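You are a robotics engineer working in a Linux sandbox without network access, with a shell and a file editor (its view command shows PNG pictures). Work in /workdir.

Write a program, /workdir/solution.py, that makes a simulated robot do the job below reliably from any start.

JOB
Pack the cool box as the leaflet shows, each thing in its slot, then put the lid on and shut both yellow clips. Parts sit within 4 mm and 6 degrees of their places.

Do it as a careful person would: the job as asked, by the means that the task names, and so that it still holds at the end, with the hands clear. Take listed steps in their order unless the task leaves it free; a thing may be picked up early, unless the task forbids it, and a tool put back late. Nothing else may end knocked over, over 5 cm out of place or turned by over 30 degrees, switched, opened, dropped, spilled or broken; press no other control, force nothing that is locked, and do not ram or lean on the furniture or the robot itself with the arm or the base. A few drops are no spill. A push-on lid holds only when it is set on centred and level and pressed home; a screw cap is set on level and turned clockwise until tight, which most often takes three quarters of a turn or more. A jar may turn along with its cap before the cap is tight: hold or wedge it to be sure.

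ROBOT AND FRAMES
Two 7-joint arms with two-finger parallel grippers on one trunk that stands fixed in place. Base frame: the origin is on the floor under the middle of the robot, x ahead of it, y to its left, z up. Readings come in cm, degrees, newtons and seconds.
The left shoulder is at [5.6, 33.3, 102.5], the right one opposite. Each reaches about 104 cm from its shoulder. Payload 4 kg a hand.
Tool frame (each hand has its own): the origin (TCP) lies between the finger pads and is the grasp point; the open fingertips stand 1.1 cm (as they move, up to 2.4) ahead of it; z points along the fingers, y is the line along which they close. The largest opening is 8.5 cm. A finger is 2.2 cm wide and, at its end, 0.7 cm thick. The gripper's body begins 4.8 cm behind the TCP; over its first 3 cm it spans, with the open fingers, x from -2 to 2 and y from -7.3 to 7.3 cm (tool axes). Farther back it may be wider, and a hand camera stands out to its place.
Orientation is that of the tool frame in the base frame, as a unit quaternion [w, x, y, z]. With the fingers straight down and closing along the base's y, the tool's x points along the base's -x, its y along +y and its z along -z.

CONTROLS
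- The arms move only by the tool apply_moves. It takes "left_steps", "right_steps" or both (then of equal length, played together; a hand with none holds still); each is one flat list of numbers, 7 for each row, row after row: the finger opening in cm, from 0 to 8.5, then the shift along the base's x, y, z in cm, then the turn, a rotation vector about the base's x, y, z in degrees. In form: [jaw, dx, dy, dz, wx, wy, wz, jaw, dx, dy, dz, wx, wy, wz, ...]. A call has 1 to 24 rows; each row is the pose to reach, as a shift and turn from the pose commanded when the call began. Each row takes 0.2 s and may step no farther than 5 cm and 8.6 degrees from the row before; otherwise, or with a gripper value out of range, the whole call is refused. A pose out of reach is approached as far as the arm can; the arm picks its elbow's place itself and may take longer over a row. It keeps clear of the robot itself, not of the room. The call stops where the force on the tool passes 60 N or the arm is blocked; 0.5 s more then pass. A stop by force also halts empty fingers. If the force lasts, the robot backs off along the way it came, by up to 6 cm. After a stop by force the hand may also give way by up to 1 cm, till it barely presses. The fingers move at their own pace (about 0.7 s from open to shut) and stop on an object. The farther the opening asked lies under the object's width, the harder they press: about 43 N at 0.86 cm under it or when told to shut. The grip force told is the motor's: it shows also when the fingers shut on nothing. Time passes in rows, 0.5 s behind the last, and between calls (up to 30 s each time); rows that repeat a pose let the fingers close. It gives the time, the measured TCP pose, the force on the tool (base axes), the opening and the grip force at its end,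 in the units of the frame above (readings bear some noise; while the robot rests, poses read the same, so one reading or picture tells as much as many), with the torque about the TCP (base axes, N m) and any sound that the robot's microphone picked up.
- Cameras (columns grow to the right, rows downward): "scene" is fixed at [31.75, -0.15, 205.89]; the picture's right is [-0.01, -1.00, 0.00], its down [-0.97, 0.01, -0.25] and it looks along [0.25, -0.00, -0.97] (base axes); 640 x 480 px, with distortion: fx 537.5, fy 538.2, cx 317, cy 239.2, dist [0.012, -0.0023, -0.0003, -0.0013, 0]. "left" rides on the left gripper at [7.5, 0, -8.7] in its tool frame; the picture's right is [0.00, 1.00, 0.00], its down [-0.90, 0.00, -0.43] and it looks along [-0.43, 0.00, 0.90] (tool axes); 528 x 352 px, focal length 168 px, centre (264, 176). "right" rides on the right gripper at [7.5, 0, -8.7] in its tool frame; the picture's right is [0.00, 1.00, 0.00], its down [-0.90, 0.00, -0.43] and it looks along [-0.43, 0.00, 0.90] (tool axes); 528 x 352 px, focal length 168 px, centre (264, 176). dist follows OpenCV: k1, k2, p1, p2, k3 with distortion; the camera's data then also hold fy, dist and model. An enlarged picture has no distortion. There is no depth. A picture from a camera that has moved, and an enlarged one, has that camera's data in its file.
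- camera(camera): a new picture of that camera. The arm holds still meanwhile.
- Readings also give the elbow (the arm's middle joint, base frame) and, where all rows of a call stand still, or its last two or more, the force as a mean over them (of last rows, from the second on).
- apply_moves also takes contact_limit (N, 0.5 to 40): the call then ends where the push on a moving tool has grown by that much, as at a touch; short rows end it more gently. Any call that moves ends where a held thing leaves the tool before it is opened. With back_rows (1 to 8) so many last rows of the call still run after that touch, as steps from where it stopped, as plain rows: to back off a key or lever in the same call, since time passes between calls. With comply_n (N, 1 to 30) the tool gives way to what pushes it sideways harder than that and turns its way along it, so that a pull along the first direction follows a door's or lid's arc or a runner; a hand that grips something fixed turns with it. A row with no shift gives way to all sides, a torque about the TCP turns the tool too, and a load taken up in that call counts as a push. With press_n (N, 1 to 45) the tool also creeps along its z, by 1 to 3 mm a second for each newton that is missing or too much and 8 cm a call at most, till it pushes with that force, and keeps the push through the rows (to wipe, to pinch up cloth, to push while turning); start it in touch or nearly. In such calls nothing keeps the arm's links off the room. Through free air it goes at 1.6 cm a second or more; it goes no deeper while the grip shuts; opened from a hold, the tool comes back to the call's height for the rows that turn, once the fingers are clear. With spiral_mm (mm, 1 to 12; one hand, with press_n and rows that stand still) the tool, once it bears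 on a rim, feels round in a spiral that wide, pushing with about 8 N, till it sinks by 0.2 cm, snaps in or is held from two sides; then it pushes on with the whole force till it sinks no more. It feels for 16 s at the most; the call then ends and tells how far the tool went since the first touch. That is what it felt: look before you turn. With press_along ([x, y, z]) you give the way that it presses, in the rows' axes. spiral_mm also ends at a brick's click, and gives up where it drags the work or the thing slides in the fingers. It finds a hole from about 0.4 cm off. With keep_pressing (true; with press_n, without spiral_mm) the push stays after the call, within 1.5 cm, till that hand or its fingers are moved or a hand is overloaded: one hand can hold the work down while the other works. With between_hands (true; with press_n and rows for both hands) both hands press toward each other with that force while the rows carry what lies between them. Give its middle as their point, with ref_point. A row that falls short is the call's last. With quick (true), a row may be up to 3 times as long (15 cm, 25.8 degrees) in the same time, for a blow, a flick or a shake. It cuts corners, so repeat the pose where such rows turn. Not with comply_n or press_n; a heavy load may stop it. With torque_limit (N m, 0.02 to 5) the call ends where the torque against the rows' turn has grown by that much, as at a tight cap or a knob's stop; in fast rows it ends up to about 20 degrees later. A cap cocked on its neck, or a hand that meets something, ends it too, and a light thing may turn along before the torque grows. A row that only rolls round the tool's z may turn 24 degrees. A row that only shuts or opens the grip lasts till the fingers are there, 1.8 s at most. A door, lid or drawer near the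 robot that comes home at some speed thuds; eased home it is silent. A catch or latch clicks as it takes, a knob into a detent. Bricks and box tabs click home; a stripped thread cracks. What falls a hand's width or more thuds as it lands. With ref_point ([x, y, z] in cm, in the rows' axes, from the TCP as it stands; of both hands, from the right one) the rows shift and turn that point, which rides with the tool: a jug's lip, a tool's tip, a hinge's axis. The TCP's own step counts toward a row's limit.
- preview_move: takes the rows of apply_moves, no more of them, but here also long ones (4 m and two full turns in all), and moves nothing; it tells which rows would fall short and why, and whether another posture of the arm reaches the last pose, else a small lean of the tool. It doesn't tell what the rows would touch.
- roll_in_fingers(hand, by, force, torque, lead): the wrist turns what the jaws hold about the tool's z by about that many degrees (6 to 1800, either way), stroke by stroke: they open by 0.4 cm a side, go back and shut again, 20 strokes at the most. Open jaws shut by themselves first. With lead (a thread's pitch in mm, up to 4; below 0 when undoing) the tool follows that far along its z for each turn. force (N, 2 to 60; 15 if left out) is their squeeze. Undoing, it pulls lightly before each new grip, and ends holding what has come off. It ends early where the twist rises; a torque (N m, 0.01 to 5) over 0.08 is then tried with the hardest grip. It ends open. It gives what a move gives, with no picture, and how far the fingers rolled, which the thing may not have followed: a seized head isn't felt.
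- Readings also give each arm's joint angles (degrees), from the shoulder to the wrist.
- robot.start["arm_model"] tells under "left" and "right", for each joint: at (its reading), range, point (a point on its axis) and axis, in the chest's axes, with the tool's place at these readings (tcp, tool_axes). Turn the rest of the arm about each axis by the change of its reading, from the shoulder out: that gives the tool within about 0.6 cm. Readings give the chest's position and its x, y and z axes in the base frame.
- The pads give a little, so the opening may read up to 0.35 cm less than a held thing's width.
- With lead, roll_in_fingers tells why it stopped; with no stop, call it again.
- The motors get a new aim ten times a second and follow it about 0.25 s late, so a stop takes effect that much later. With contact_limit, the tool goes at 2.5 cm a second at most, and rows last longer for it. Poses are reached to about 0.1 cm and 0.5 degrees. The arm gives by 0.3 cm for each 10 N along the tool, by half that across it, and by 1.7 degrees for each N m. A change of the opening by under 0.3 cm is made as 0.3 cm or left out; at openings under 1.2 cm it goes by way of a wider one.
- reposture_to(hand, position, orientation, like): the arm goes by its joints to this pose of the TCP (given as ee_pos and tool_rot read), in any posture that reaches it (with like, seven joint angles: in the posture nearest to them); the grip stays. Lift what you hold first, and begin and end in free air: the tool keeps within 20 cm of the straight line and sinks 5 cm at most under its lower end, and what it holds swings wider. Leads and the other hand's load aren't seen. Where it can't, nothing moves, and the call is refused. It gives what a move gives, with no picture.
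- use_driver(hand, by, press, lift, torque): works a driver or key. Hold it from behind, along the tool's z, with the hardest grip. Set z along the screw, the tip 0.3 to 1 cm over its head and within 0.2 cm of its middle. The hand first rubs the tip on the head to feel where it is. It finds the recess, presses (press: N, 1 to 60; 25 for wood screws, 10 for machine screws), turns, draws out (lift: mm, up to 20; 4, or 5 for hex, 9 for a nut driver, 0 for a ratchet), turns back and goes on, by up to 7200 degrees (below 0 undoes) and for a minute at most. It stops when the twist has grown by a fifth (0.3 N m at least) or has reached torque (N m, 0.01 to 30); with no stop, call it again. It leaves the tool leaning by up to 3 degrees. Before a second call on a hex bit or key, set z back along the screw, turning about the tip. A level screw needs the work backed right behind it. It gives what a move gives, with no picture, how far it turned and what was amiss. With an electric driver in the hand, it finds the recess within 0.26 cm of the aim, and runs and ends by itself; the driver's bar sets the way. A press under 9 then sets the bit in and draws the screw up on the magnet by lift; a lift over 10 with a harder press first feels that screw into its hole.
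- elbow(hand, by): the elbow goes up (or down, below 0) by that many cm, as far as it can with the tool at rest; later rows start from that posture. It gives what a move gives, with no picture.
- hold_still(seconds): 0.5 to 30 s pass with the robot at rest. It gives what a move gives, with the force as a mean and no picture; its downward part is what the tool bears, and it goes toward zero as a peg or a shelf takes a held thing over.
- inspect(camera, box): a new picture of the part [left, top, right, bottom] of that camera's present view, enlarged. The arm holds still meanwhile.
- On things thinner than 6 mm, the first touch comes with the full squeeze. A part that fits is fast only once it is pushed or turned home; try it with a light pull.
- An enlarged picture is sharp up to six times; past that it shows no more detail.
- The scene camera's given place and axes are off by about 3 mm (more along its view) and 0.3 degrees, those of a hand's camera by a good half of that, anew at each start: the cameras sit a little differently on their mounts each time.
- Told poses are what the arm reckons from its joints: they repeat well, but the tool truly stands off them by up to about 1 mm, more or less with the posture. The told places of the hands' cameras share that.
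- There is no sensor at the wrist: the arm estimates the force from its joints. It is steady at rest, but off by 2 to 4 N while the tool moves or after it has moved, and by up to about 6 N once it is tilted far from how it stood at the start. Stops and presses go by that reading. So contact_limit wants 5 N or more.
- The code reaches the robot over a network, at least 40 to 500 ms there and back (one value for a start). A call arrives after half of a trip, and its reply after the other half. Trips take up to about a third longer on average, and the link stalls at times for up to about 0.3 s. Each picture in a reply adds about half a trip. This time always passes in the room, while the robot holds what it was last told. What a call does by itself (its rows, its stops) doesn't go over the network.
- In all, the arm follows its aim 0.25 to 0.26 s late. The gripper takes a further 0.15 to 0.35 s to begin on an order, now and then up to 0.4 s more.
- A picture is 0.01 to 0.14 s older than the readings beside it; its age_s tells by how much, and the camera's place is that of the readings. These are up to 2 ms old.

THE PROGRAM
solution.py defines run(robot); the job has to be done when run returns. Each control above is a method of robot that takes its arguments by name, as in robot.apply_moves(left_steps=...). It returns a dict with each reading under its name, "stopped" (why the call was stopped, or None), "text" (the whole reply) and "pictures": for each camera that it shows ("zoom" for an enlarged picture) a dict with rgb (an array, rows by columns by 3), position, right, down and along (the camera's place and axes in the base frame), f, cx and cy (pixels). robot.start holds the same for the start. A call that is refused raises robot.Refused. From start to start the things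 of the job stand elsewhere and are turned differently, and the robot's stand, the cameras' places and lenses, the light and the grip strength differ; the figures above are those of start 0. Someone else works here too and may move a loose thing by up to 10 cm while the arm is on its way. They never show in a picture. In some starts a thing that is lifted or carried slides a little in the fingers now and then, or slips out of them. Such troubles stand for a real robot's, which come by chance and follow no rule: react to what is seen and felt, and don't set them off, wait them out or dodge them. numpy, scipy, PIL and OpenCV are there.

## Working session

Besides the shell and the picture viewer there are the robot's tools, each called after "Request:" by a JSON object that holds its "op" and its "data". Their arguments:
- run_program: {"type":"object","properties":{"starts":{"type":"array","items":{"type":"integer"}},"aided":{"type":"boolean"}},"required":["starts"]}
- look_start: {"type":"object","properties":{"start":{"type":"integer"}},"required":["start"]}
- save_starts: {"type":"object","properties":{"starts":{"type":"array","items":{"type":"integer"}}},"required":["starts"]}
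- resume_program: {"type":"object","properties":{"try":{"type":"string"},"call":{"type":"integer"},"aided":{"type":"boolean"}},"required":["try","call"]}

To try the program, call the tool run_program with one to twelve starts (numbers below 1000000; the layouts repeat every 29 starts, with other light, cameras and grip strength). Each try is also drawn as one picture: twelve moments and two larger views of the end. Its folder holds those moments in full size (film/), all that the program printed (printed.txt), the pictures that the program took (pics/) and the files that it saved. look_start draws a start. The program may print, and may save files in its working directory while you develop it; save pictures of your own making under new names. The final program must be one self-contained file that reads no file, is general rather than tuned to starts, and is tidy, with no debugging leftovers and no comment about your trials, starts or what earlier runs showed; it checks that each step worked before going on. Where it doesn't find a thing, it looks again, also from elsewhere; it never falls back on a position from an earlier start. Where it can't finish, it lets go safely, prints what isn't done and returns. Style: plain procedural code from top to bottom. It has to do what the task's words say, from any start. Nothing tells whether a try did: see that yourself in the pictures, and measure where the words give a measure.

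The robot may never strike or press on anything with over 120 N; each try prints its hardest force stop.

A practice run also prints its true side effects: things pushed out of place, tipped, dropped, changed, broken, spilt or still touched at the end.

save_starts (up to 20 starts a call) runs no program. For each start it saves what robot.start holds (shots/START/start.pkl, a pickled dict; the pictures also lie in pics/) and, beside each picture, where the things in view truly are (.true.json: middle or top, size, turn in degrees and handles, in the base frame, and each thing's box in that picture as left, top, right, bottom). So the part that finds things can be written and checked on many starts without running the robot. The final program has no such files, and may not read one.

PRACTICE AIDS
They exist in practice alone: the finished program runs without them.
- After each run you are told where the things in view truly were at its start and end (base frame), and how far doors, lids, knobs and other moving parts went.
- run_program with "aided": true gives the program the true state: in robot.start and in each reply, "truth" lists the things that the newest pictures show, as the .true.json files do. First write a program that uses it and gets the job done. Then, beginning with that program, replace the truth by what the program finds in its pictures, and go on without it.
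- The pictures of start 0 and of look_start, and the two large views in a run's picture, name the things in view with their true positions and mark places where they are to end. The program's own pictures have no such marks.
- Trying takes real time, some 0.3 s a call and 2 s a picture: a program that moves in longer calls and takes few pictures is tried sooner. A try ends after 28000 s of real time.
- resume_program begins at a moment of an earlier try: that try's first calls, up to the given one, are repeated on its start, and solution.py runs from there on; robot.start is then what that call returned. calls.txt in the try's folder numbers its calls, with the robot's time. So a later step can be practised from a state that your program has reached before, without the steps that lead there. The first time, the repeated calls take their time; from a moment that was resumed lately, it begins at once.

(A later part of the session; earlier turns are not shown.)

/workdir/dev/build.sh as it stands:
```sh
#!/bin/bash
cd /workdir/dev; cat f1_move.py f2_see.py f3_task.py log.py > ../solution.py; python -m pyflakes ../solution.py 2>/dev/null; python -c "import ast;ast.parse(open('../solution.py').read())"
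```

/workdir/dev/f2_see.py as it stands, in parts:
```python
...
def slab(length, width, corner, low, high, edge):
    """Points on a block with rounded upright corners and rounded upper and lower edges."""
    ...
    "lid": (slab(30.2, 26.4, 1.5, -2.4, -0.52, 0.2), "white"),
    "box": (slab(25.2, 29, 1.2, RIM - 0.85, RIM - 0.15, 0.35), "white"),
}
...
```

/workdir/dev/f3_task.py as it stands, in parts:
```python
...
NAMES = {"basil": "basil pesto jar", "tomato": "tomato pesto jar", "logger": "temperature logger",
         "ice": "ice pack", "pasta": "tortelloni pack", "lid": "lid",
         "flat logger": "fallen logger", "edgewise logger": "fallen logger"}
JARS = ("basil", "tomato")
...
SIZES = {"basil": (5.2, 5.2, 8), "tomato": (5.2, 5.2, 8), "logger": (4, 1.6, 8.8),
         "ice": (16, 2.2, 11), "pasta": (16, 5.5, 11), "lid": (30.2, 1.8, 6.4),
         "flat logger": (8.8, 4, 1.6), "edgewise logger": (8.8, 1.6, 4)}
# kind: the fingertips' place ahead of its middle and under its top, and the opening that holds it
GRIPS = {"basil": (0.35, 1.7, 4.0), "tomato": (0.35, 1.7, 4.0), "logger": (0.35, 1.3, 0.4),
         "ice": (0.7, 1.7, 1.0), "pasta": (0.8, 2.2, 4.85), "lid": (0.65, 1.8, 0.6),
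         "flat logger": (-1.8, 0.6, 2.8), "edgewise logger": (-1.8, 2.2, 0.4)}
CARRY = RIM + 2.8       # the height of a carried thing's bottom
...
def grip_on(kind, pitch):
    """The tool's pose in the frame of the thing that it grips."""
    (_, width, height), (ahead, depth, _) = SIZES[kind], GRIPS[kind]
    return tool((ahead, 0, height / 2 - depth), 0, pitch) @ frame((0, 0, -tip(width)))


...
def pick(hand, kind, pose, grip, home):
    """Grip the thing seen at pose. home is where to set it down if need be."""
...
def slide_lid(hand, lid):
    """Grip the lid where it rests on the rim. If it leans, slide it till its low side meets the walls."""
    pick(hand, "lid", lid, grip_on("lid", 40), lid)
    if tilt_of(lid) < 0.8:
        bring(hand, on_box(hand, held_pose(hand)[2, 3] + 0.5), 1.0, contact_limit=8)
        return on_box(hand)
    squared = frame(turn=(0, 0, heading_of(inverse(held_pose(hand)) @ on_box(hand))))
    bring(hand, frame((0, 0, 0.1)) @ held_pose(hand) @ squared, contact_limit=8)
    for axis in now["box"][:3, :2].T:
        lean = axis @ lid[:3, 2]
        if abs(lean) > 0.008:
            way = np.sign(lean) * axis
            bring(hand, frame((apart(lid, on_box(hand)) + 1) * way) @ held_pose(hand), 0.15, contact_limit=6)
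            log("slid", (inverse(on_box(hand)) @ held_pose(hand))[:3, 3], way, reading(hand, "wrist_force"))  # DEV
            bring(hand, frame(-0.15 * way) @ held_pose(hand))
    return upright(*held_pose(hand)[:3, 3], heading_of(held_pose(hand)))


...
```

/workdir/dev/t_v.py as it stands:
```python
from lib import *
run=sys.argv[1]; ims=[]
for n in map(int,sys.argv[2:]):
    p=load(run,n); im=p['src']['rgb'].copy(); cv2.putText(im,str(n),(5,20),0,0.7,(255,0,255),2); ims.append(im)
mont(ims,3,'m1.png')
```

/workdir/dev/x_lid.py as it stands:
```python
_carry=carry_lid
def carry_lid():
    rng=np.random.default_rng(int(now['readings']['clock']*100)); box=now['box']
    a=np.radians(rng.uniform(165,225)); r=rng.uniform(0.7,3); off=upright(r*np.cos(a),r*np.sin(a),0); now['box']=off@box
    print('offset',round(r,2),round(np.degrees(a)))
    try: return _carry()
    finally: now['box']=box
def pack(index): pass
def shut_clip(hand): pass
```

Request:
{"op": "run_program", "data": {"starts": [177,180,209,206,203,214,215,216], "aided": true}}

```text
start 177: the program ran to its end; ended at 170 s after 92 calls; force stops 0; side effects: none; picture: runs/030_start177/film.png
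truly, at the start (base frame, cm): cool box middle [68.3, -3.2, 81.0], turned -75.0 degrees; ice pack middle [75.4, 21.0, 79.5], turned -90.0 degrees; ice pack middle [76.6, 48.1, 79.5], turned -124.0 degrees; ice pack middle [62.3, 29.4, 79.5], turned 7.0 degrees; tortelloni pack middle [81.8, 27.1, 79.5], turned -89.0 degrees; tortelloni pack middle [75.2, 36.1, 79.5], turned -81.0 degrees; basil pesto jar middle [53.1, 21.2, 78.0], turned -85.0 degrees; tomato pesto jar middle [54.0, 29.6, 78.0], turned -83.0 degrees; basil pesto jar middle [57.2, 42.2, 78.0], turned -94.0 degrees; temperature logger middle [63.4, 41.7, 78.4], turned 177.0 degrees; cool box lid middle [68.4, -41.4, 77.2], turned 13.0 degrees; cool box left clip middle [63.4, 14.2, 84.6], turned to 115.0 degrees (shut 0.0, open 115.0); cool box right clip middle [73.1, -20.7, 84.6], turned to 115.0 degrees (shut 0.0, open 115.0)
truly, at the end (base frame, cm): cool box middle [68.3, -3.2, 81.0], turned -75.0 degrees; ice pack middle [75.4, 21.0, 79.5], turned -90.0 degrees; ice pack middle [76.6, 48.1, 79.5], turned -124.0 degrees; ice pack middle [62.3, 29.4, 79.5], turned 7.0 degrees; tortelloni pack middle [81.8, 27.1, 79.5], turned -89.0 degrees; tortelloni pack middle [75.2, 36.1, 79.5], turned -81.0 degrees; basil pesto jar middle [53.1, 21.2, 78.0], turned -85.0 degrees; tomato pesto jar middle [54.0, 29.6, 78.0], turned -83.0 degrees; basil pesto jar middle [57.2, 42.2, 78.0], turned -94.0 degrees; temperature logger middle [63.4, 41.7, 78.4], turned 177.0 degrees; cool box lid middle [68.4, -3.3, 90.4], turned 105.0 degrees
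truly, parts that move: cool box left clip turns from 0 (shut) to 115 (open) degrees: 115 at the start, 115 to 115 on the way, 115 at the end; cool box right clip turns from 0 (shut) to 115 (open) degrees: 115 at the start, 115 to 115 on the way, 115 at the end
offset 2.53 169
Trouble: the lid is not seen seated
The cool box is packed and shut.

start 180: the program ran to its end; ended at 263 s after 123 calls; force stops 0; side effects: none; picture: runs/030_start180/film.png
truly, at the start (base frame, cm): cool box middle [68.8, -3.0, 81.0], turned -72.0 degrees; ice pack middle [74.6, 20.9, 79.5], turned -95.0 degrees; ice pack middle [79.9, 45.2, 79.5], turned -88.0 degrees; ice pack middle [62.2, 28.3, 79.5], turned 5.0 degrees; tortelloni pack middle [74.3, 28.7, 79.5], turned -93.0 degrees; tortelloni pack middle [76.4, 37.6, 79.5], turned -83.0 degrees; basil pesto jar middle [53.3, 21.6, 78.0], turned -92.0 degrees; tomato pesto jar middle [54.8, 30.4, 78.0], turned -94.0 degrees; basil pesto jar middle [55.1, 41.8, 78.0], turned -73.0 degrees; temperature logger middle [64.7, 45.2, 78.4], turned -160.0 degrees; cool box lid middle [72.1, -43.5, 77.2], turned -10.0 degrees; cool box left clip middle [63.2, 14.2, 84.6], turned to 115.0 degrees (shut 0.0, open 115.0); cool box right clip middle [74.5, -20.3, 84.6], turned to 115.0 degrees (shut 0.0, open 115.0)
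truly, at the end (base frame, cm): cool box middle [68.8, -3.0, 81.0], turned -72.0 degrees; ice pack middle [74.6, 20.9, 79.5], turned -95.0 degrees; ice pack middle [79.9, 45.2, 79.5], turned -88.0 degrees; ice pack middle [62.2, 28.3, 79.5], turned 5.0 degrees; tortelloni pack middle [74.3, 28.7, 79.5], turned -93.0 degrees; tortelloni pack middle [76.4, 37.6, 79.5], turned -83.0 degrees; basil pesto jar middle [53.3, 21.6, 78.0], turned -92.0 degrees; tomato pesto jar middle [54.8, 30.4, 78.0], turned -94.0 degrees; basil pesto jar middle [55.1, 41.8, 78.0], turned -73.0 degrees; temperature logger middle [64.7, 45.2, 78.4], turned -160.0 degrees; cool box lid middle [66.8, -3.8, 90.9], turned 108.0 degrees
truly, parts that move: cool box left clip turns from 0 (shut) to 115 (open) degrees: 115 at the start, 115 to 115 on the way, 115 at the end; cool box right clip turns from 0 (shut) to 115 (open) degrees: 115 at the start, 115 to 115 on the way, 115 at the end
Trouble: the lid is not where it was seen
offset 2.09 204
Trouble: the lid is not seen seated
Trouble: the fingers were stopped on their way to the lid
Trouble: the fingers were stopped on their way to the lid
Trouble: the fingers were stopped on their way to the lid
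Not done: put the lid on, shut the right clip, shut the left clip

start 209: the program ran to its end; ended at 167 s after 91 calls; force stops 0; side effects: none; picture: runs/030_start209/film.png
truly, at the start (base frame, cm): cool box middle [68.8, -3.0, 81.0], turned -72.0 degrees; ice pack middle [74.6, 20.9, 79.5], turned -95.0 degrees; ice pack middle [79.9, 45.2, 79.5], turned -88.0 degrees; ice pack middle [62.2, 28.3, 79.5], turned 5.0 degrees; tortelloni pack middle [74.3, 28.7, 79.5], turned -93.0 degrees; tortelloni pack middle [76.4, 37.6, 79.5], turned -83.0 degrees; basil pesto jar middle [53.3, 21.6, 78.0], turned -92.0 degrees; tomato pesto jar middle [54.8, 30.4, 78.0], turned -94.0 degrees; basil pesto jar middle [55.1, 41.8, 78.0], turned -73.0 degrees; temperature logger middle [64.7, 45.2, 78.4], turned -160.0 degrees; cool box lid middle [72.1, -43.5, 77.2], turned -10.0 degrees; cool box left clip middle [63.2, 14.2, 84.6], turned to 115.0 degrees (shut 0.0, open 115.0); cool box right clip middle [74.5, -20.3, 84.6], turned to 115.0 degrees (shut 0.0, open 115.0)
truly, at the end (base frame, cm): cool box middle [68.8, -3.0, 81.0], turned -72.0 degrees; ice pack middle [74.6, 20.9, 79.5], turned -95.0 degrees; ice pack middle [79.9, 45.2, 79.5], turned -88.0 degrees; ice pack middle [62.2, 28.3, 79.5], turned 5.0 degrees; tortelloni pack middle [74.3, 28.7, 79.5], turned -93.0 degrees; tortelloni pack middle [76.4, 37.6, 79.5], turned -83.0 degrees; basil pesto jar middle [53.3, 21.6, 78.0], turned -92.0 degrees; tomato pesto jar middle [54.8, 30.4, 78.0], turned -94.0 degrees; basil pesto jar middle [55.1, 41.8, 78.0], turned -73.0 degrees; temperature logger middle [64.7, 45.2, 78.4], turned -160.0 degrees; cool box lid middle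 [68.9, -2.9, 90.4], turned 108.0 degrees
truly, parts that move: cool box left clip turns from 0 (shut) to 115 (open) degrees: 115 at the start, 115 to 115 on the way, 115 at the end; cool box right clip turns from 0 (shut) to 115 (open) degrees: 115 at the start, 115 to 115 on the way, 115 at the end
offset 2.01 186
Trouble: the lid is not seen seated
The cool box is packed and shut.

start 206: the program ran to its end; ended at 197 s after 91 calls; force stops 0; side effects: none; picture: runs/030_start206/film.png
truly, at the start (base frame, cm): cool box middle [68.3, -3.2, 81.0], turned -75.0 degrees; ice pack middle [75.4, 21.0, 79.5], turned -90.0 degrees; ice pack middle [76.6, 48.1, 79.5], turned -124.0 degrees; ice pack middle [62.3, 29.4, 79.5], turned 7.0 degrees; tortelloni pack middle [81.8, 27.1, 79.5], turned -89.0 degrees; tortelloni pack middle [75.2, 36.1, 79.5], turned -81.0 degrees; basil pesto jar middle [53.1, 21.2, 78.0], turned -85.0 degrees; tomato pesto jar middle [54.0, 29.6, 78.0], turned -83.0 degrees; basil pesto jar middle [57.2, 42.2, 78.0], turned -94.0 degrees; temperature logger middle [63.4, 41.7, 78.4], turned 177.0 degrees; cool box lid middle [68.4, -41.4, 77.2], turned 13.0 degrees; cool box left clip middle [63.4, 14.2, 84.6], turned to 115.0 degrees (shut 0.0, open 115.0); cool box right clip middle [73.1, -20.7, 84.6], turned to 115.0 degrees (shut 0.0, open 115.0)
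truly, at the end (base frame, cm): cool box middle [68.3, -3.2, 81.0], turned -75.0 degrees; ice pack middle [75.4, 21.0, 79.5], turned -90.0 degrees; ice pack middle [76.6, 48.1, 79.5], turned -124.0 degrees; ice pack middle [62.3, 29.4, 79.5], turned 7.0 degrees; tortelloni pack middle [81.8, 27.1, 79.5], turned -89.0 degrees; tortelloni pack middle [75.2, 36.1, 79.5], turned -81.0 degrees; basil pesto jar middle [53.1, 21.2, 78.0], turned -85.0 degrees; tomato pesto jar middle [54.0, 29.6, 78.0], turned -83.0 degrees; basil pesto jar middle [57.2, 42.2, 78.0], turned -94.0 degrees; temperature logger middle [63.4, 41.7, 78.4], turned 177.0 degrees; cool box lid middle [68.3, -3.1, 90.4], turned 105.0 degrees
truly, parts that move: cool box left clip turns from 0 (shut) to 115 (open) degrees: 115 at the start, 115 to 115 on the way, 115 at the end; cool box right clip turns from 0 (shut) to 115 (open) degrees: 115 at the start, 115 to 115 on the way, 115 at the end
offset 1.59 194
Trouble: the lid is not seen seated
The cool box is packed and shut.

start 203: the program ran to its end; ended at 168 s after 97 calls; force stops 0; side effects: none; picture: runs/030_start203/film.png
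truly, at the start (base frame, cm): cool box middle [70.1, -5.1, 81.0], turned -100.0 degrees; ice pack middle [83.6, 20.7, 79.5], turned -106.0 degrees; ice pack middle [67.5, 47.8, 79.5], turned -87.0 degrees; ice pack middle [63.7, 29.0, 79.5], turned -5.0 degrees; tortelloni pack middle [75.3, 28.6, 79.5], turned -92.0 degrees; tortelloni pack middle [78.1, 37.2, 79.5], turned -93.0 degrees; basil pesto jar middle [57.1, 19.6, 78.0], turned -84.0 degrees; tomato pesto jar middle [55.5, 29.6, 78.0], turned -109.0 degrees; basil pesto jar middle [54.2, 41.4, 78.0], turned -63.0 degrees; temperature logger middle [60.5, 42.1, 78.4], turned -165.0 degrees; cool box lid middle [70.0, -41.5, 77.2], turned 0.0 degrees; cool box left clip middle [73.3, 12.8, 84.6], turned to 115.0 degrees (shut 0.0, open 115.0); cool box right clip middle [67.0, -23.0, 84.6], turned to 115.0 degrees (shut 0.0, open 115.0)
truly, at the end (base frame, cm): cool box middle [70.1, -5.1, 81.0], turned -100.0 degrees; ice pack middle [83.6, 20.7, 79.5], turned -106.0 degrees; ice pack middle [67.5, 47.8, 79.5], turned -87.0 degrees; ice pack middle [63.7, 29.0, 79.5], turned -5.0 degrees; tortelloni pack middle [75.3, 28.6, 79.5], turned -92.0 degrees; tortelloni pack middle [78.1, 37.2, 79.5], turned -93.0 degrees; basil pesto jar middle [57.1, 19.6, 78.0], turned -84.0 degrees; tomato pesto jar middle [55.5, 29.6, 78.0], turned -109.0 degrees; basil pesto jar middle [54.2, 41.4, 78.0], turned -63.0 degrees; temperature logger middle [60.5, 42.1, 78.4], turned -165.0 degrees; cool box lid middle [70.2, -5.1, 90.4], turned 80.0 degrees; cool box right clip middle [67.0, -23.0, 84.6], turned to 115.0 degrees (shut 0.0, open 115.0)
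truly, parts that move: cool box left clip turns from 0 (shut) to 115 (open) degrees: 115 at the start, 115 to 115 on the way, 115 at the end; cool box right clip turns from 0 (shut) to 115 (open) degrees: 115 at the start, 115 to 115 on the way, 115 at the end
offset 2.87 170
Trouble: the lid is not seen seated
The cool box is packed and shut.

start 214: the program ran to its end; ended at 155 s after 88 calls; force stops 0; side effects: none; picture: runs/030_start214/film.png
truly, at the start (base frame, cm): cool box middle [65.6, -4.1, 81.0], turned -97.0 degrees; ice pack middle [80.1, 17.8, 79.5], turned -99.0 degrees; ice pack middle [75.0, 48.3, 79.5], turned -111.0 degrees; ice pack middle [64.7, 26.0, 79.5], turned -10.0 degrees; tortelloni pack middle [78.7, 28.9, 79.5], turned -96.0 degrees; tortelloni pack middle [79.8, 37.3, 79.5], turned -87.0 degrees; basil pesto jar middle [56.5, 19.8, 78.0], turned -57.0 degrees; tomato pesto jar middle [54.6, 30.0, 78.0], turned -85.0 degrees; basil pesto jar middle [55.6, 37.9, 78.0], turned -102.0 degrees; temperature logger middle [64.1, 38.0, 78.4], turned -179.0 degrees; cool box lid middle [66.5, -38.6, 77.2], turned 2.0 degrees; cool box right clip middle [63.5, -22.1, 84.6], turned to 115.0 degrees (shut 0.0, open 115.0); cool box left clip middle [67.7, 13.9, 84.6], turned to 115.0 degrees (shut 0.0, open 115.0)
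truly, at the end (base frame, cm): cool box middle [65.6, -4.1, 81.0], turned -97.0 degrees; ice pack middle [80.1, 17.8, 79.5], turned -99.0 degrees; ice pack middle [75.0, 48.3, 79.5], turned -111.0 degrees; ice pack middle [64.7, 26.0, 79.5], turned -10.0 degrees; tortelloni pack middle [78.7, 28.9, 79.5], turned -96.0 degrees; tortelloni pack middle [79.8, 37.3, 79.5], turned -87.0 degrees; basil pesto jar middle [56.5, 19.8, 78.0], turned -57.0 degrees; tomato pesto jar middle [54.6, 30.0, 78.0], turned -85.0 degrees; basil pesto jar middle [55.6, 37.9, 78.0], turned -102.0 degrees; temperature logger middle [64.1, 38.0, 78.4], turned -179.0 degrees; cool box lid middle [65.6, -4.2, 90.4], turned 83.0 degrees; cool box right clip middle [63.5, -22.1, 84.6], turned to 115.0 degrees (shut 0.0, open 115.0)
truly, parts that move: cool box right clip turns from 0 (shut) to 115 (open) degrees: 115 at the start, 115 to 115 on the way, 115 at the end; cool box left clip turns from 0 (shut) to 115 (open) degrees: 115 at the start, 115 to 115 on the way, 115 at the end
offset 2.74 208
Trouble: the lid is not seen seated
The cool box is packed and shut.

start 215: the program ran to its end; ended at 203 s after 89 calls; force stops 0; side effects: none; picture: runs/030_start215/film.png
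truly, at the start (base frame, cm): cool box middle [71.1, -1.3, 81.0], turned -92.0 degrees; ice pack middle [75.6, 20.8, 79.5], turned -91.0 degrees; ice pack middle [75.8, 45.3, 79.5], turned -86.0 degrees; ice pack middle [62.2, 29.2, 79.5], turned 0.0 degrees; tortelloni pack middle [76.7, 28.3, 79.5], turned -91.0 degrees; tortelloni pack middle [74.2, 37.9, 79.5], turned -86.0 degrees; basil pesto jar middle [54.6, 20.6, 78.0], turned -82.0 degrees; tomato pesto jar middle [54.1, 29.6, 78.0], turned -72.0 degrees; basil pesto jar middle [54.6, 40.7, 78.0], turned -85.0 degrees; temperature logger middle [64.4, 45.0, 78.4], turned 179.0 degrees; cool box lid middle [70.7, -41.9, 77.2], turned 15.0 degrees; cool box left clip middle [71.7, 16.8, 84.6], turned to 115.0 degrees (shut 0.0, open 115.0); cool box right clip middle [70.5, -19.4, 84.6], turned to 115.0 degrees (shut 0.0, open 115.0)
truly, at the end (base frame, cm): cool box middle [71.1, -1.3, 81.0], turned -92.0 degrees; ice pack middle [75.6, 20.8, 79.5], turned -91.0 degrees; ice pack middle [75.8, 45.3, 79.5], turned -86.0 degrees; ice pack middle [62.2, 29.2, 79.5], turned 0.0 degrees; tortelloni pack middle [76.7, 28.3, 79.5], turned -91.0 degrees; tortelloni pack middle [74.2, 37.9, 79.5], turned -86.0 degrees; basil pesto jar middle [54.6, 20.6, 78.0], turned -82.0 degrees; tomato pesto jar middle [54.1, 29.6, 78.0], turned -72.0 degrees; basil pesto jar middle [54.6, 40.7, 78.0], turned -85.0 degrees; temperature logger middle [64.4, 45.0, 78.4], turned 179.0 degrees; cool box lid middle [71.2, -1.4, 90.4], turned 88.0 degrees
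truly, parts that move: cool box left clip turns from 0 (shut) to 115 (open) degrees: 115 at the start, 115 to 115 on the way, 115 at the end; cool box right clip turns from 0 (shut) to 115 (open) degrees: 115 at the start, 115 to 115 on the way, 115 at the end
offset 1.37 191
Trouble: the lid is not seen seated
The cool box is packed and shut.

start 216: the program ran to its end; ended at 172 s after 94 calls; force stops 0; side effects: none; picture: runs/030_start216/film.png
truly, at the start (base frame, cm): cool box middle [66.3, -2.6, 81.0], turned -96.0 degrees; ice pack middle [78.6, 22.3, 79.5], turned -91.0 degrees; ice pack middle [66.4, 48.4, 79.5], turned -87.0 degrees; ice pack middle [62.7, 28.7, 79.5], turned 4.0 degrees; tortelloni pack middle [77.8, 29.6, 79.5], turned -89.0 degrees; tortelloni pack middle [74.2, 38.1, 79.5], turned -94.0 degrees; basil pesto jar middle [56.6, 19.3, 78.0], turned -88.0 degrees; tomato pesto jar middle [54.4, 28.9, 78.0], turned -93.0 degrees; basil pesto jar middle [57.9, 42.5, 78.0], turned -87.0 degrees; temperature logger middle [57.3, 35.5, 78.4], turned -161.0 degrees; cool box lid middle [71.6, -39.7, 77.2], turned -2.0 degrees; cool box right clip middle [64.4, -20.6, 84.6], turned to 115.0 degrees (shut 0.0, open 115.0); cool box left clip middle [68.2, 15.4, 84.6], turned to 115.0 degrees (shut 0.0, open 115.0)
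truly, at the end (base frame, cm): cool box middle [66.3, -2.6, 81.0], turned -96.0 degrees; ice pack middle [78.6, 22.3, 79.5], turned -91.0 degrees; ice pack middle [66.4, 48.4, 79.5], turned -87.0 degrees; ice pack middle [62.7, 28.7, 79.5], turned 4.0 degrees; tortelloni pack middle [77.8, 29.6, 79.5], turned -89.0 degrees; tortelloni pack middle [74.2, 38.1, 79.5], turned -94.0 degrees; basil pesto jar middle [56.6, 19.3, 78.0], turned -88.0 degrees; tomato pesto jar middle [54.4, 28.9, 78.0], turned -93.0 degrees; basil pesto jar middle [57.9, 42.5, 78.0], turned -87.0 degrees; temperature logger middle [57.3, 35.5, 78.4], turned -161.0 degrees; cool box lid middle [66.4, -2.5, 90.4], turned 84.0 degrees; cool box right clip middle [64.4, -20.6, 84.6], turned to 115.0 degrees (shut 0.0, open 115.0)
truly, parts that move: cool box right clip turns from 0 (shut) to 115 (open) degrees: 115 at the start, 115 to 115 on the way, 115 at the end; cool box left clip turns from 0 (shut) to 115 (open) degrees: 115 at the start, 115 to 115 on the way, 115 at the end
offset 1.63 165
Trouble: the lid is not seen seated
The cool box is packed and shut.
```

```bash
cd /workdir; tail -22 runs/030_start180/log.txt | cut -c1-220; cd dev; python t_v.py 030_start180 23 24 25
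```

```text
[109/15]   survey lid 1.00 err [ 0.1 -1.3  0. ] yaw -0.4 tilt 0.0/0 1.0
[116/16]   follow box 1.00 err [-1.1 -1.5  0. ] yaw -0.1 tilt 0.0/0
[128/17]   hover lid 1.00 err [ 0.8 -0.9  0. ] yaw -0.4 tilt 0.0/0
[138/18]   around lid 1.00 err [ 0.6 -0.9  0. ] yaw -0.3 tilt 0.0/0
[140/19]   grip lid 1.00 err [ 1.1 -1.1 -0.2] yaw -0.6 tilt 0.5/0 1.8 33.8 [0.  0.  0.  0.  0.4 0.1] [-0.1 -0.9  0.1  0.  -0.2  0. ]
[158/20]   held lid 0.97 err [ 0.6 -1.  -0.6] yaw -0.5 tilt 0.2/0 [-0.6  1.6  0.3  0.2  0.1  0. ] 1.8
[163/20]    move right [-0.   0.  -3.  -0.1  0.3 -0.1] {'contact_limit': 8} stopped in row 10 (right hand): the force on the tool changed by as mu [] [66.93, -4.79, 94.33] [-5.5, 70.6, -62.5, 35.8, 17.0, 86.2, 83.5]
[163/20] lid down 91.07317802648738 [-0.5, 1.2, -2.6] [0.2, 0.23, -0.13] 72.37610321454899
[179/21]   lidon lid 0.83 err [-0.6 -5.3 -0.8] yaw -0.8 tilt 1.6/2 [-0.8 17.3  4.2  1.6 -0.3  0.4]
[179/21] TROUBLE the lid is not seen seated
[188/23]   lidon lid 0.79 err [-1.   5.2 -0.4] yaw -0.6 tilt 2.0/2 [ -0.8 -17.4   4.6  -1.8   0.9   0.6]
[197/24]   hover lid 0.66 err [ 1.2  9.2 -0.5] yaw -0.5 tilt 2.0/2
[205/24]    move left [-0.   0.  -8.4  0.4 -0.2 -0.1] {'contact_limit': 7} stopped in row 20 (left hand): the force on the tool changed by as muc [] [67.37, -2.84, 96.54] [0.2, 49.4, -35.5, 67.2, -7.3, 44.8, 55.9]
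[205/24] TROUBLE the fingers were stopped on their way to the lid
[215/26]   lidon lid 0.81 err [-1.   5.1 -0.2] yaw -0.6 tilt 2.0/2 [ -0.7 -17.6   4.8  -1.8   0.9   0.6]
[225/27]   hover lid 0.67 err [ 0.9  9.2 -0.3] yaw -0.5 tilt 2.0/2
[231/27]    move left [-0.  -0.  -8.4  0.  -0.1  0. ] {'contact_limit': 7} stopped in row 20 (left hand): the force on the tool changed by as muc [] [67.28, -2.9, 96.31] [-0.1, 49.6, -36.3, 67.7, -6.1, 44.1, 55.2]
[231/27] TROUBLE the fingers were stopped on their way to the lid
[241/29]   lidon lid 0.77 err [-0.3  3.7 -0.2] yaw -0.6 tilt 2.0/2 [ -0.7 -17.7   4.8  -1.7   0.9   0.6]
[250/30]   hover lid 0.67 err [ 1.5  7.9 -0.4] yaw -0.4 tilt 2.0/2
[258/30]    move left [ 0.   0.1 -8.5 -0.1 -0.   0.3] {'contact_limit': 7} stopped in row 20 (left hand): the force on the tool changed by as muc [] [67.29, -2.8, 96.11] [0.4, 49.2, -35.2, 68.2, -6.9, 43.6, 55.2]
[258/30] TROUBLE the fingers were stopped on their way to the lid
```

View /workdir/dev/m1.png

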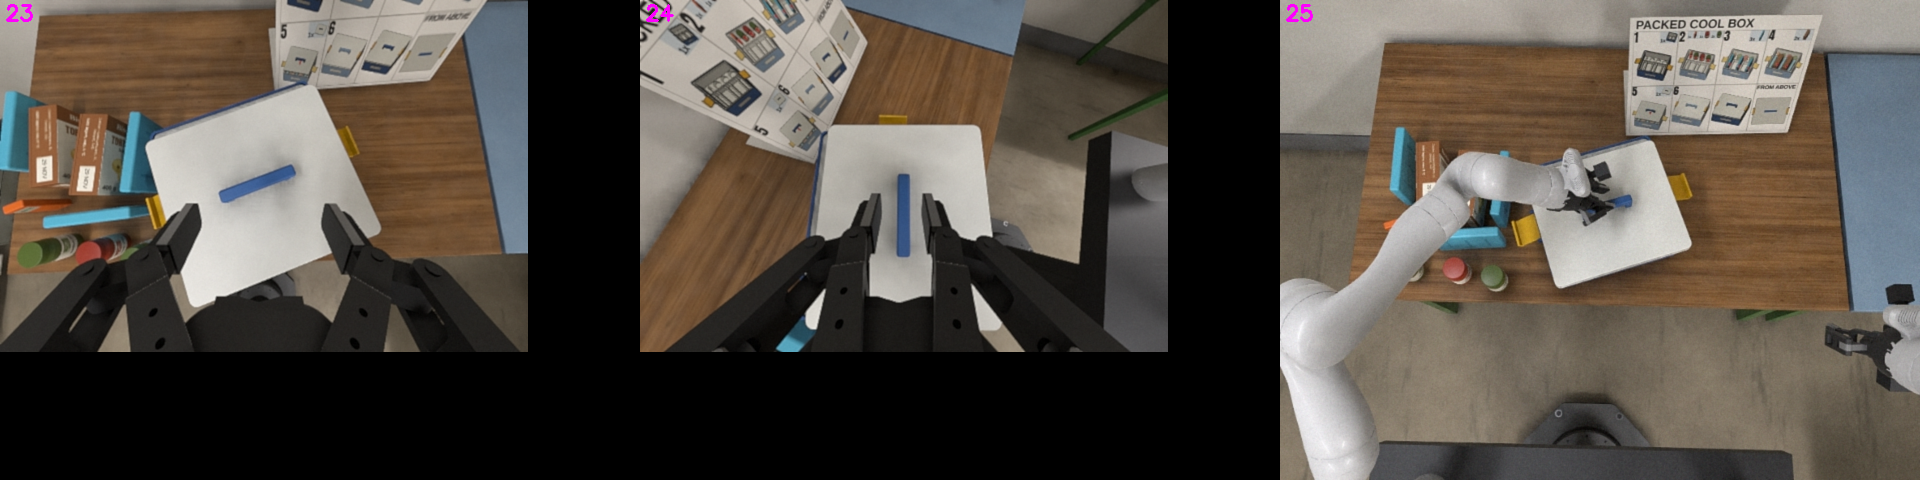

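```bash
cd /workdir/dev; python - <<'E'
s=open('f3_task.py').read()
s=s.replace('''"pasta": "tortelloni pack", "lid": "lid",\n''','''"pasta": "tortelloni pack", "lid": "lid", "lid by its handle": "lid",\n''')
s=s.replace('''"lid": (30.2, 1.8, 6.4),\n''','''"lid": (30.2, 1.8, 6.4), "lid by its handle": (30.2, 1.8, 6.4),\n''')
s=s.replace('''"lid": (0.65, 1.8, 0.6),\n''','''"lid": (0.65, 1.8, 0.6), "lid by its handle": (0.65, 1.8, 0.6),\n''')
s=s.replace('''    pick(hand, "lid", lid, grip_on("lid", 40), lid)\n    if tilt''','''    pick(hand, "lid by its handle", lid, grip_on("lid", 40), lid)\n    if tilt''')
s=s.replace('lid by its handle','askew lid')
open('f3_task.py','w').write(s)
s=open('f2_see.py').read()
s=s.replace('''    "box": (slab(25.2''','''    "askew lid": (slab(10.5, 1.8, 0.3, 2, 3.2, 0.3), "blue"),\n    "box": (slab(25.2''')
open('f2_see.py','w').write(s)
E
grep -n "askew" f*.py | grep -v _02; cat f1_move.py f2_see.py f3_task.py log.py x_lid.py > ../solution.py
```

```text
f2_see.py:108:    "askew lid": (slab(10.5, 1.8, 0.3, 2, 3.2, 0.3), "blue"),
f3_task.py:93:         "ice": "ice pack", "pasta": "tortelloni pack", "lid": "lid", "askew lid": "lid",
f3_task.py:98:         "ice": (16, 2.2, 11), "pasta": (16, 5.5, 11), "lid": (30.2, 1.8, 6.4), "askew lid": (30.2, 1.8, 6.4),
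f3_task.py:102:         "ice": (0.7, 1.7, 1.0), "pasta": (0.8, 2.2, 4.85), "lid": (0.65, 1.8, 0.6), "askew lid": (0.65, 1.8, 0.6),
f3_task.py:500:    pick(hand, "askew lid", lid, grip_on("lid", 40), lid)
```

Request:
{"op": "run_program", "data": {"starts": [180,177,238,235,233,234], "aided": true}}

```text
start 180: the program ran to its end; ended at 186 s after 93 calls; force stops 0; side effects: none; picture: runs/031_start180/film.png
truly, at the start (base frame, cm): cool box middle [68.8, -3.0, 81.0], turned -72.0 degrees; ice pack middle [74.6, 20.9, 79.5], turned -95.0 degrees; ice pack middle [79.9, 45.2, 79.5], turned -88.0 degrees; ice pack middle [62.2, 28.3, 79.5], turned 5.0 degrees; tortelloni pack middle [74.3, 28.7, 79.5], turned -93.0 degrees; tortelloni pack middle [76.4, 37.6, 79.5], turned -83.0 degrees; basil pesto jar middle [53.3, 21.6, 78.0], turned -92.0 degrees; tomato pesto jar middle [54.8, 30.4, 78.0], turned -94.0 degrees; basil pesto jar middle [55.1, 41.8, 78.0], turned -73.0 degrees; temperature logger middle [64.7, 45.2, 78.4], turned -160.0 degrees; cool box lid middle [72.1, -43.5, 77.2], turned -10.0 degrees; cool box left clip middle [63.2, 14.2, 84.6], turned to 115.0 degrees (shut 0.0, open 115.0); cool box right clip middle [74.5, -20.3, 84.6], turned to 115.0 degrees (shut 0.0, open 115.0)
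truly, at the end (base frame, cm): cool box middle [68.8, -3.0, 81.0], turned -72.0 degrees; ice pack middle [74.6, 20.9, 79.5], turned -95.0 degrees; ice pack middle [79.9, 45.2, 79.5], turned -88.0 degrees; ice pack middle [62.2, 28.3, 79.5], turned 5.0 degrees; tortelloni pack middle [74.3, 28.7, 79.5], turned -93.0 degrees; tortelloni pack middle [76.4, 37.6, 79.5], turned -83.0 degrees; basil pesto jar middle [53.3, 21.6, 78.0], turned -92.0 degrees; tomato pesto jar middle [54.8, 30.4, 78.0], turned -94.0 degrees; basil pesto jar middle [55.1, 41.8, 78.0], turned -73.0 degrees; temperature logger middle [64.7, 45.2, 78.4], turned -160.0 degrees; cool box lid middle [69.0, -3.1, 90.4], turned 108.0 degrees
truly, parts that move: cool box left clip turns from 0 (shut) to 115 (open) degrees: 115 at the start, 115 to 115 on the way, 115 at the end; cool box right clip turns from 0 (shut) to 115 (open) degrees: 115 at the start, 115 to 115 on the way, 115 at the end
offset 1.17 199
Trouble: the lid is not seen seated
The cool box is packed and shut.

start 177: the program ran to its end; ended at 181 s after 96 calls; force stops 0; side effects: none; picture: runs/031_start177/film.png
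truly, at the start (base frame, cm): cool box middle [68.3, -3.2, 81.0], turned -75.0 degrees; ice pack middle [75.4, 21.0, 79.5], turned -90.0 degrees; ice pack middle [76.6, 48.1, 79.5], turned -124.0 degrees; ice pack middle [62.3, 29.4, 79.5], turned 7.0 degrees; tortelloni pack middle [81.8, 27.1, 79.5], turned -89.0 degrees; tortelloni pack middle [75.2, 36.1, 79.5], turned -81.0 degrees; basil pesto jar middle [53.1, 21.2, 78.0], turned -85.0 degrees; tomato pesto jar middle [54.0, 29.6, 78.0], turned -83.0 degrees; basil pesto jar middle [57.2, 42.2, 78.0], turned -94.0 degrees; temperature logger middle [63.4, 41.7, 78.4], turned 177.0 degrees; cool box lid middle [68.4, -41.4, 77.2], turned 13.0 degrees; cool box left clip middle [63.4, 14.2, 84.6], turned to 115.0 degrees (shut 0.0, open 115.0); cool box right clip middle [73.1, -20.7, 84.6], turned to 115.0 degrees (shut 0.0, open 115.0)
truly, at the end (base frame, cm): cool box middle [68.3, -3.2, 81.0], turned -75.0 degrees; ice pack middle [75.4, 21.0, 79.5], turned -90.0 degrees; ice pack middle [76.6, 48.1, 79.5], turned -124.0 degrees; ice pack middle [62.3, 29.4, 79.5], turned 7.0 degrees; tortelloni pack middle [81.8, 27.1, 79.5], turned -89.0 degrees; tortelloni pack middle [75.2, 36.1, 79.5], turned -81.0 degrees; basil pesto jar middle [53.1, 21.2, 78.0], turned -85.0 degrees; tomato pesto jar middle [54.0, 29.6, 78.0], turned -83.0 degrees; basil pesto jar middle [57.2, 42.2, 78.0], turned -94.0 degrees; temperature logger middle [63.4, 41.7, 78.4], turned 177.0 degrees; cool box lid middle [68.3, -3.1, 90.4], turned 105.0 degrees
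truly, parts that move: cool box left clip turns from 0 (shut) to 115 (open) degrees: 115 at the start, 115 to 115 on the way, 115 at the end; cool box right clip turns from 0 (shut) to 115 (open) degrees: 115 at the start, 115 to 115 on the way, 115 at the end
offset 2.95 190
Trouble: the lid is not seen seated
The cool box is packed and shut.

start 238: the program ran to its end; ended at 185 s after 86 calls; force stops 0; side effects: none; picture: runs/031_start238/film.png
truly, at the start (base frame, cm): cool box middle [68.8, -3.0, 81.0], turned -72.0 degrees; ice pack middle [74.6, 20.9, 79.5], turned -95.0 degrees; ice pack middle [79.9, 45.2, 79.5], turned -88.0 degrees; ice pack middle [62.2, 28.3, 79.5], turned 5.0 degrees; tortelloni pack middle [74.3, 28.7, 79.5], turned -93.0 degrees; tortelloni pack middle [76.4, 37.6, 79.5], turned -83.0 degrees; basil pesto jar middle [53.3, 21.6, 78.0], turned -92.0 degrees; tomato pesto jar middle [54.8, 30.4, 78.0], turned -94.0 degrees; basil pesto jar middle [55.1, 41.8, 78.0], turned -73.0 degrees; temperature logger middle [64.7, 45.2, 78.4], turned -160.0 degrees; cool box lid middle [72.1, -43.5, 77.2], turned -10.0 degrees; cool box left clip middle [63.2, 14.2, 84.6], turned to 115.0 degrees (shut 0.0, open 115.0); cool box right clip middle [74.5, -20.3, 84.6], turned to 115.0 degrees (shut 0.0, open 115.0)
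truly, at the end (base frame, cm): cool box middle [68.8, -3.0, 81.0], turned -72.0 degrees; ice pack middle [74.6, 20.9, 79.5], turned -95.0 degrees; ice pack middle [79.9, 45.2, 79.5], turned -88.0 degrees; ice pack middle [62.2, 28.3, 79.5], turned 5.0 degrees; tortelloni pack middle [74.3, 28.7, 79.5], turned -93.0 degrees; tortelloni pack middle [76.4, 37.6, 79.5], turned -83.0 degrees; basil pesto jar middle [53.3, 21.6, 78.0], turned -92.0 degrees; tomato pesto jar middle [54.8, 30.4, 78.0], turned -94.0 degrees; basil pesto jar middle [55.1, 41.8, 78.0], turned -73.0 degrees; temperature logger middle [64.7, 45.2, 78.4], turned -160.0 degrees; cool box lid middle [68.9, -2.9, 90.4], turned 108.0 degrees
truly, parts that move: cool box left clip turns from 0 (shut) to 115 (open) degrees: 115 at the start, 115 to 115 on the way, 115 at the end; cool box right clip turns from 0 (shut) to 115 (open) degrees: 115 at the start, 115 to 115 on the way, 115 at the end
offset 2.98 208
Trouble: the lid is not seen seated
The cool box is packed and shut.

start 235: the program ran to its end; ended at 243 s after 122 calls; force stops 0; side effects: none; picture: runs/031_start235/film.png
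truly, at the start (base frame, cm): cool box middle [68.3, -3.2, 81.0], turned -75.0 degrees; ice pack middle [75.4, 21.0, 79.5], turned -90.0 degrees; ice pack middle [76.6, 48.1, 79.5], turned -124.0 degrees; ice pack middle [62.3, 29.4, 79.5], turned 7.0 degrees; tortelloni pack middle [81.8, 27.1, 79.5], turned -89.0 degrees; tortelloni pack middle [75.2, 36.1, 79.5], turned -81.0 degrees; basil pesto jar middle [53.1, 21.2, 78.0], turned -85.0 degrees; tomato pesto jar middle [54.0, 29.6, 78.0], turned -83.0 degrees; basil pesto jar middle [57.2, 42.2, 78.0], turned -94.0 degrees; temperature logger middle [63.4, 41.7, 78.4], turned 177.0 degrees; cool box lid middle [68.4, -41.4, 77.2], turned 13.0 degrees; cool box left clip middle [63.4, 14.2, 84.6], turned to 115.0 degrees (shut 0.0, open 115.0); cool box right clip middle [73.1, -20.7, 84.6], turned to 115.0 degrees (shut 0.0, open 115.0)
truly, at the end (base frame, cm): cool box middle [68.3, -3.2, 81.0], turned -75.0 degrees; ice pack middle [75.4, 21.0, 79.5], turned -90.0 degrees; ice pack middle [76.6, 48.1, 79.5], turned -124.0 degrees; ice pack middle [62.3, 29.4, 79.5], turned 7.0 degrees; tortelloni pack middle [81.8, 27.1, 79.5], turned -89.0 degrees; tortelloni pack middle [75.2, 36.1, 79.5], turned -81.0 degrees; basil pesto jar middle [53.1, 21.2, 78.0], turned -85.0 degrees; tomato pesto jar middle [54.0, 29.6, 78.0], turned -83.0 degrees; basil pesto jar middle [57.2, 42.2, 78.0], turned -94.0 degrees; temperature logger middle [63.4, 41.7, 78.4], turned 177.0 degrees; cool box lid middle [68.4, -3.2, 90.4], turned 105.0 degrees
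truly, parts that move: cool box left clip turns from 0 (shut) to 115 (open) degrees: 115 at the start, 115 to 115 on the way, 115 at the end; cool box right clip turns from 0 (shut) to 115 (open) degrees: 115 at the start, 115 to 115 on the way, 115 at the end
offset 2.41 176
Trouble: the lid is not seen seated
Trouble: the lid is not seen seated
The cool box is packed and shut.

start 233: the program ran to its end; ended at 197 s after 117 calls; force stops 0; side effects: none; picture: runs/031_start233/film.png
truly, at the start (base frame, cm): cool box middle [66.6, -3.9, 81.0], turned -99.0 degrees; ice pack middle [74.5, 20.1, 79.5], turned -98.0 degrees; ice pack middle [77.7, 48.3, 79.5], turned -77.0 degrees; ice pack middle [63.2, 24.9, 79.5], turned -3.0 degrees; tortelloni pack middle [78.1, 28.2, 79.5], turned -84.0 degrees; tortelloni pack middle [75.4, 38.5, 79.5], turned -89.0 degrees; basil pesto jar middle [54.9, 19.3, 78.0], turned -105.0 degrees; tomato pesto jar middle [53.2, 30.3, 78.0], turned -98.0 degrees; basil pesto jar middle [55.2, 40.5, 78.0], turned -100.0 degrees; temperature logger middle [62.4, 45.8, 78.4], turned -179.0 degrees; cool box lid middle [67.5, -40.0, 77.2], turned -5.0 degrees; cool box left clip middle [69.4, 14.0, 84.6], turned to 115.0 degrees (shut 0.0, open 115.0); cool box right clip middle [63.8, -21.8, 84.6], turned to 115.0 degrees (shut 0.0, open 115.0)
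truly, at the end (base frame, cm): cool box middle [66.6, -3.9, 81.0], turned -99.0 degrees; ice pack middle [74.5, 20.1, 79.5], turned -98.0 degrees; ice pack middle [77.7, 48.3, 79.5], turned -77.0 degrees; ice pack middle [63.2, 24.9, 79.5], turned -3.0 degrees; tortelloni pack middle [78.1, 28.2, 79.5], turned -84.0 degrees; tortelloni pack middle [75.4, 38.5, 79.5], turned -89.0 degrees; basil pesto jar middle [54.9, 19.3, 78.0], turned -105.0 degrees; tomato pesto jar middle [53.2, 30.3, 78.0], turned -98.0 degrees; basil pesto jar middle [55.2, 40.5, 78.0], turned -100.0 degrees; temperature logger middle [62.4, 45.8, 78.4], turned -179.0 degrees; cool box lid middle [66.7, -4.0, 90.4], turned 81.0 degrees; cool box right clip middle [63.8, -21.8, 84.6], turned to 115.0 degrees (shut 0.0, open 115.0)
truly, parts that move: cool box left clip turns from 0 (shut) to 115 (open) degrees: 115 at the start, 115 to 115 on the way, 115 at the end; cool box right clip turns from 0 (shut) to 115 (open) degrees: 115 at the start, 115 to 115 on the way, 115 at the end
offset 1.31 207
Trouble: the lid is not seen seated
Trouble: the lid is not seen seated
The cool box is packed and shut.

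start 234: the program ran to its end; ended at 184 s after 89 calls; force stops 0; side effects: none; picture: runs/031_start234/film.png
truly, at the start (base frame, cm): cool box middle [65.0, -1.2, 81.0], turned -86.0 degrees; ice pack middle [80.0, 22.9, 79.5], turned -93.0 degrees; ice pack middle [72.1, 47.7, 79.5], turned -92.0 degrees; ice pack middle [61.9, 29.8, 79.5], turned 0.0 degrees; tortelloni pack middle [81.5, 29.3, 79.5], turned -87.0 degrees; tortelloni pack middle [75.4, 38.0, 79.5], turned -85.0 degrees; basil pesto jar middle [52.8, 21.8, 78.0], turned -92.0 degrees; tomato pesto jar middle [54.4, 29.0, 78.0], turned -82.0 degrees; basil pesto jar middle [54.6, 37.7, 78.0], turned -96.0 degrees; temperature logger middle [60.5, 43.1, 78.4], turned 166.0 degrees; cool box lid middle [67.4, -34.2, 77.2], turned -4.0 degrees; cool box left clip middle [63.9, 16.9, 84.6], turned to 115.0 degrees (shut 0.0, open 115.0); cool box right clip middle [66.2, -19.3, 84.6], turned to 115.0 degrees (shut 0.0, open 115.0)
truly, at the end (base frame, cm): cool box middle [65.0, -1.2, 81.0], turned -86.0 degrees; ice pack middle [80.0, 22.9, 79.5], turned -93.0 degrees; ice pack middle [72.1, 47.7, 79.5], turned -92.0 degrees; ice pack middle [61.9, 29.8, 79.5], turned 0.0 degrees; tortelloni pack middle [81.5, 29.3, 79.5], turned -87.0 degrees; tortelloni pack middle [75.4, 38.0, 79.5], turned -85.0 degrees; basil pesto jar middle [52.8, 21.8, 78.0], turned -92.0 degrees; tomato pesto jar middle [54.4, 29.0, 78.0], turned -82.0 degrees; basil pesto jar middle [54.6, 37.7, 78.0], turned -96.0 degrees; temperature logger middle [60.5, 43.1, 78.4], turned 166.0 degrees; cool box lid middle [65.0, -1.2, 90.4], turned 93.0 degrees
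truly, parts that move: cool box left clip turns from 0 (shut) to 115 (open) degrees: 115 at the start, 115 to 115 on the way, 115 at the end; cool box right clip turns from 0 (shut) to 115 (open) degrees: 115 at the start, 115 to 115 on the way, 115 at the end
offset 1.0 206
Trouble: the lid is not seen seated
The cool box is packed and shut.
```

```bash
cd /workdir; sh dev/build.sh; cp dev/f3_task.py dev/f3_task_031.py
```

```text
(no output)
```

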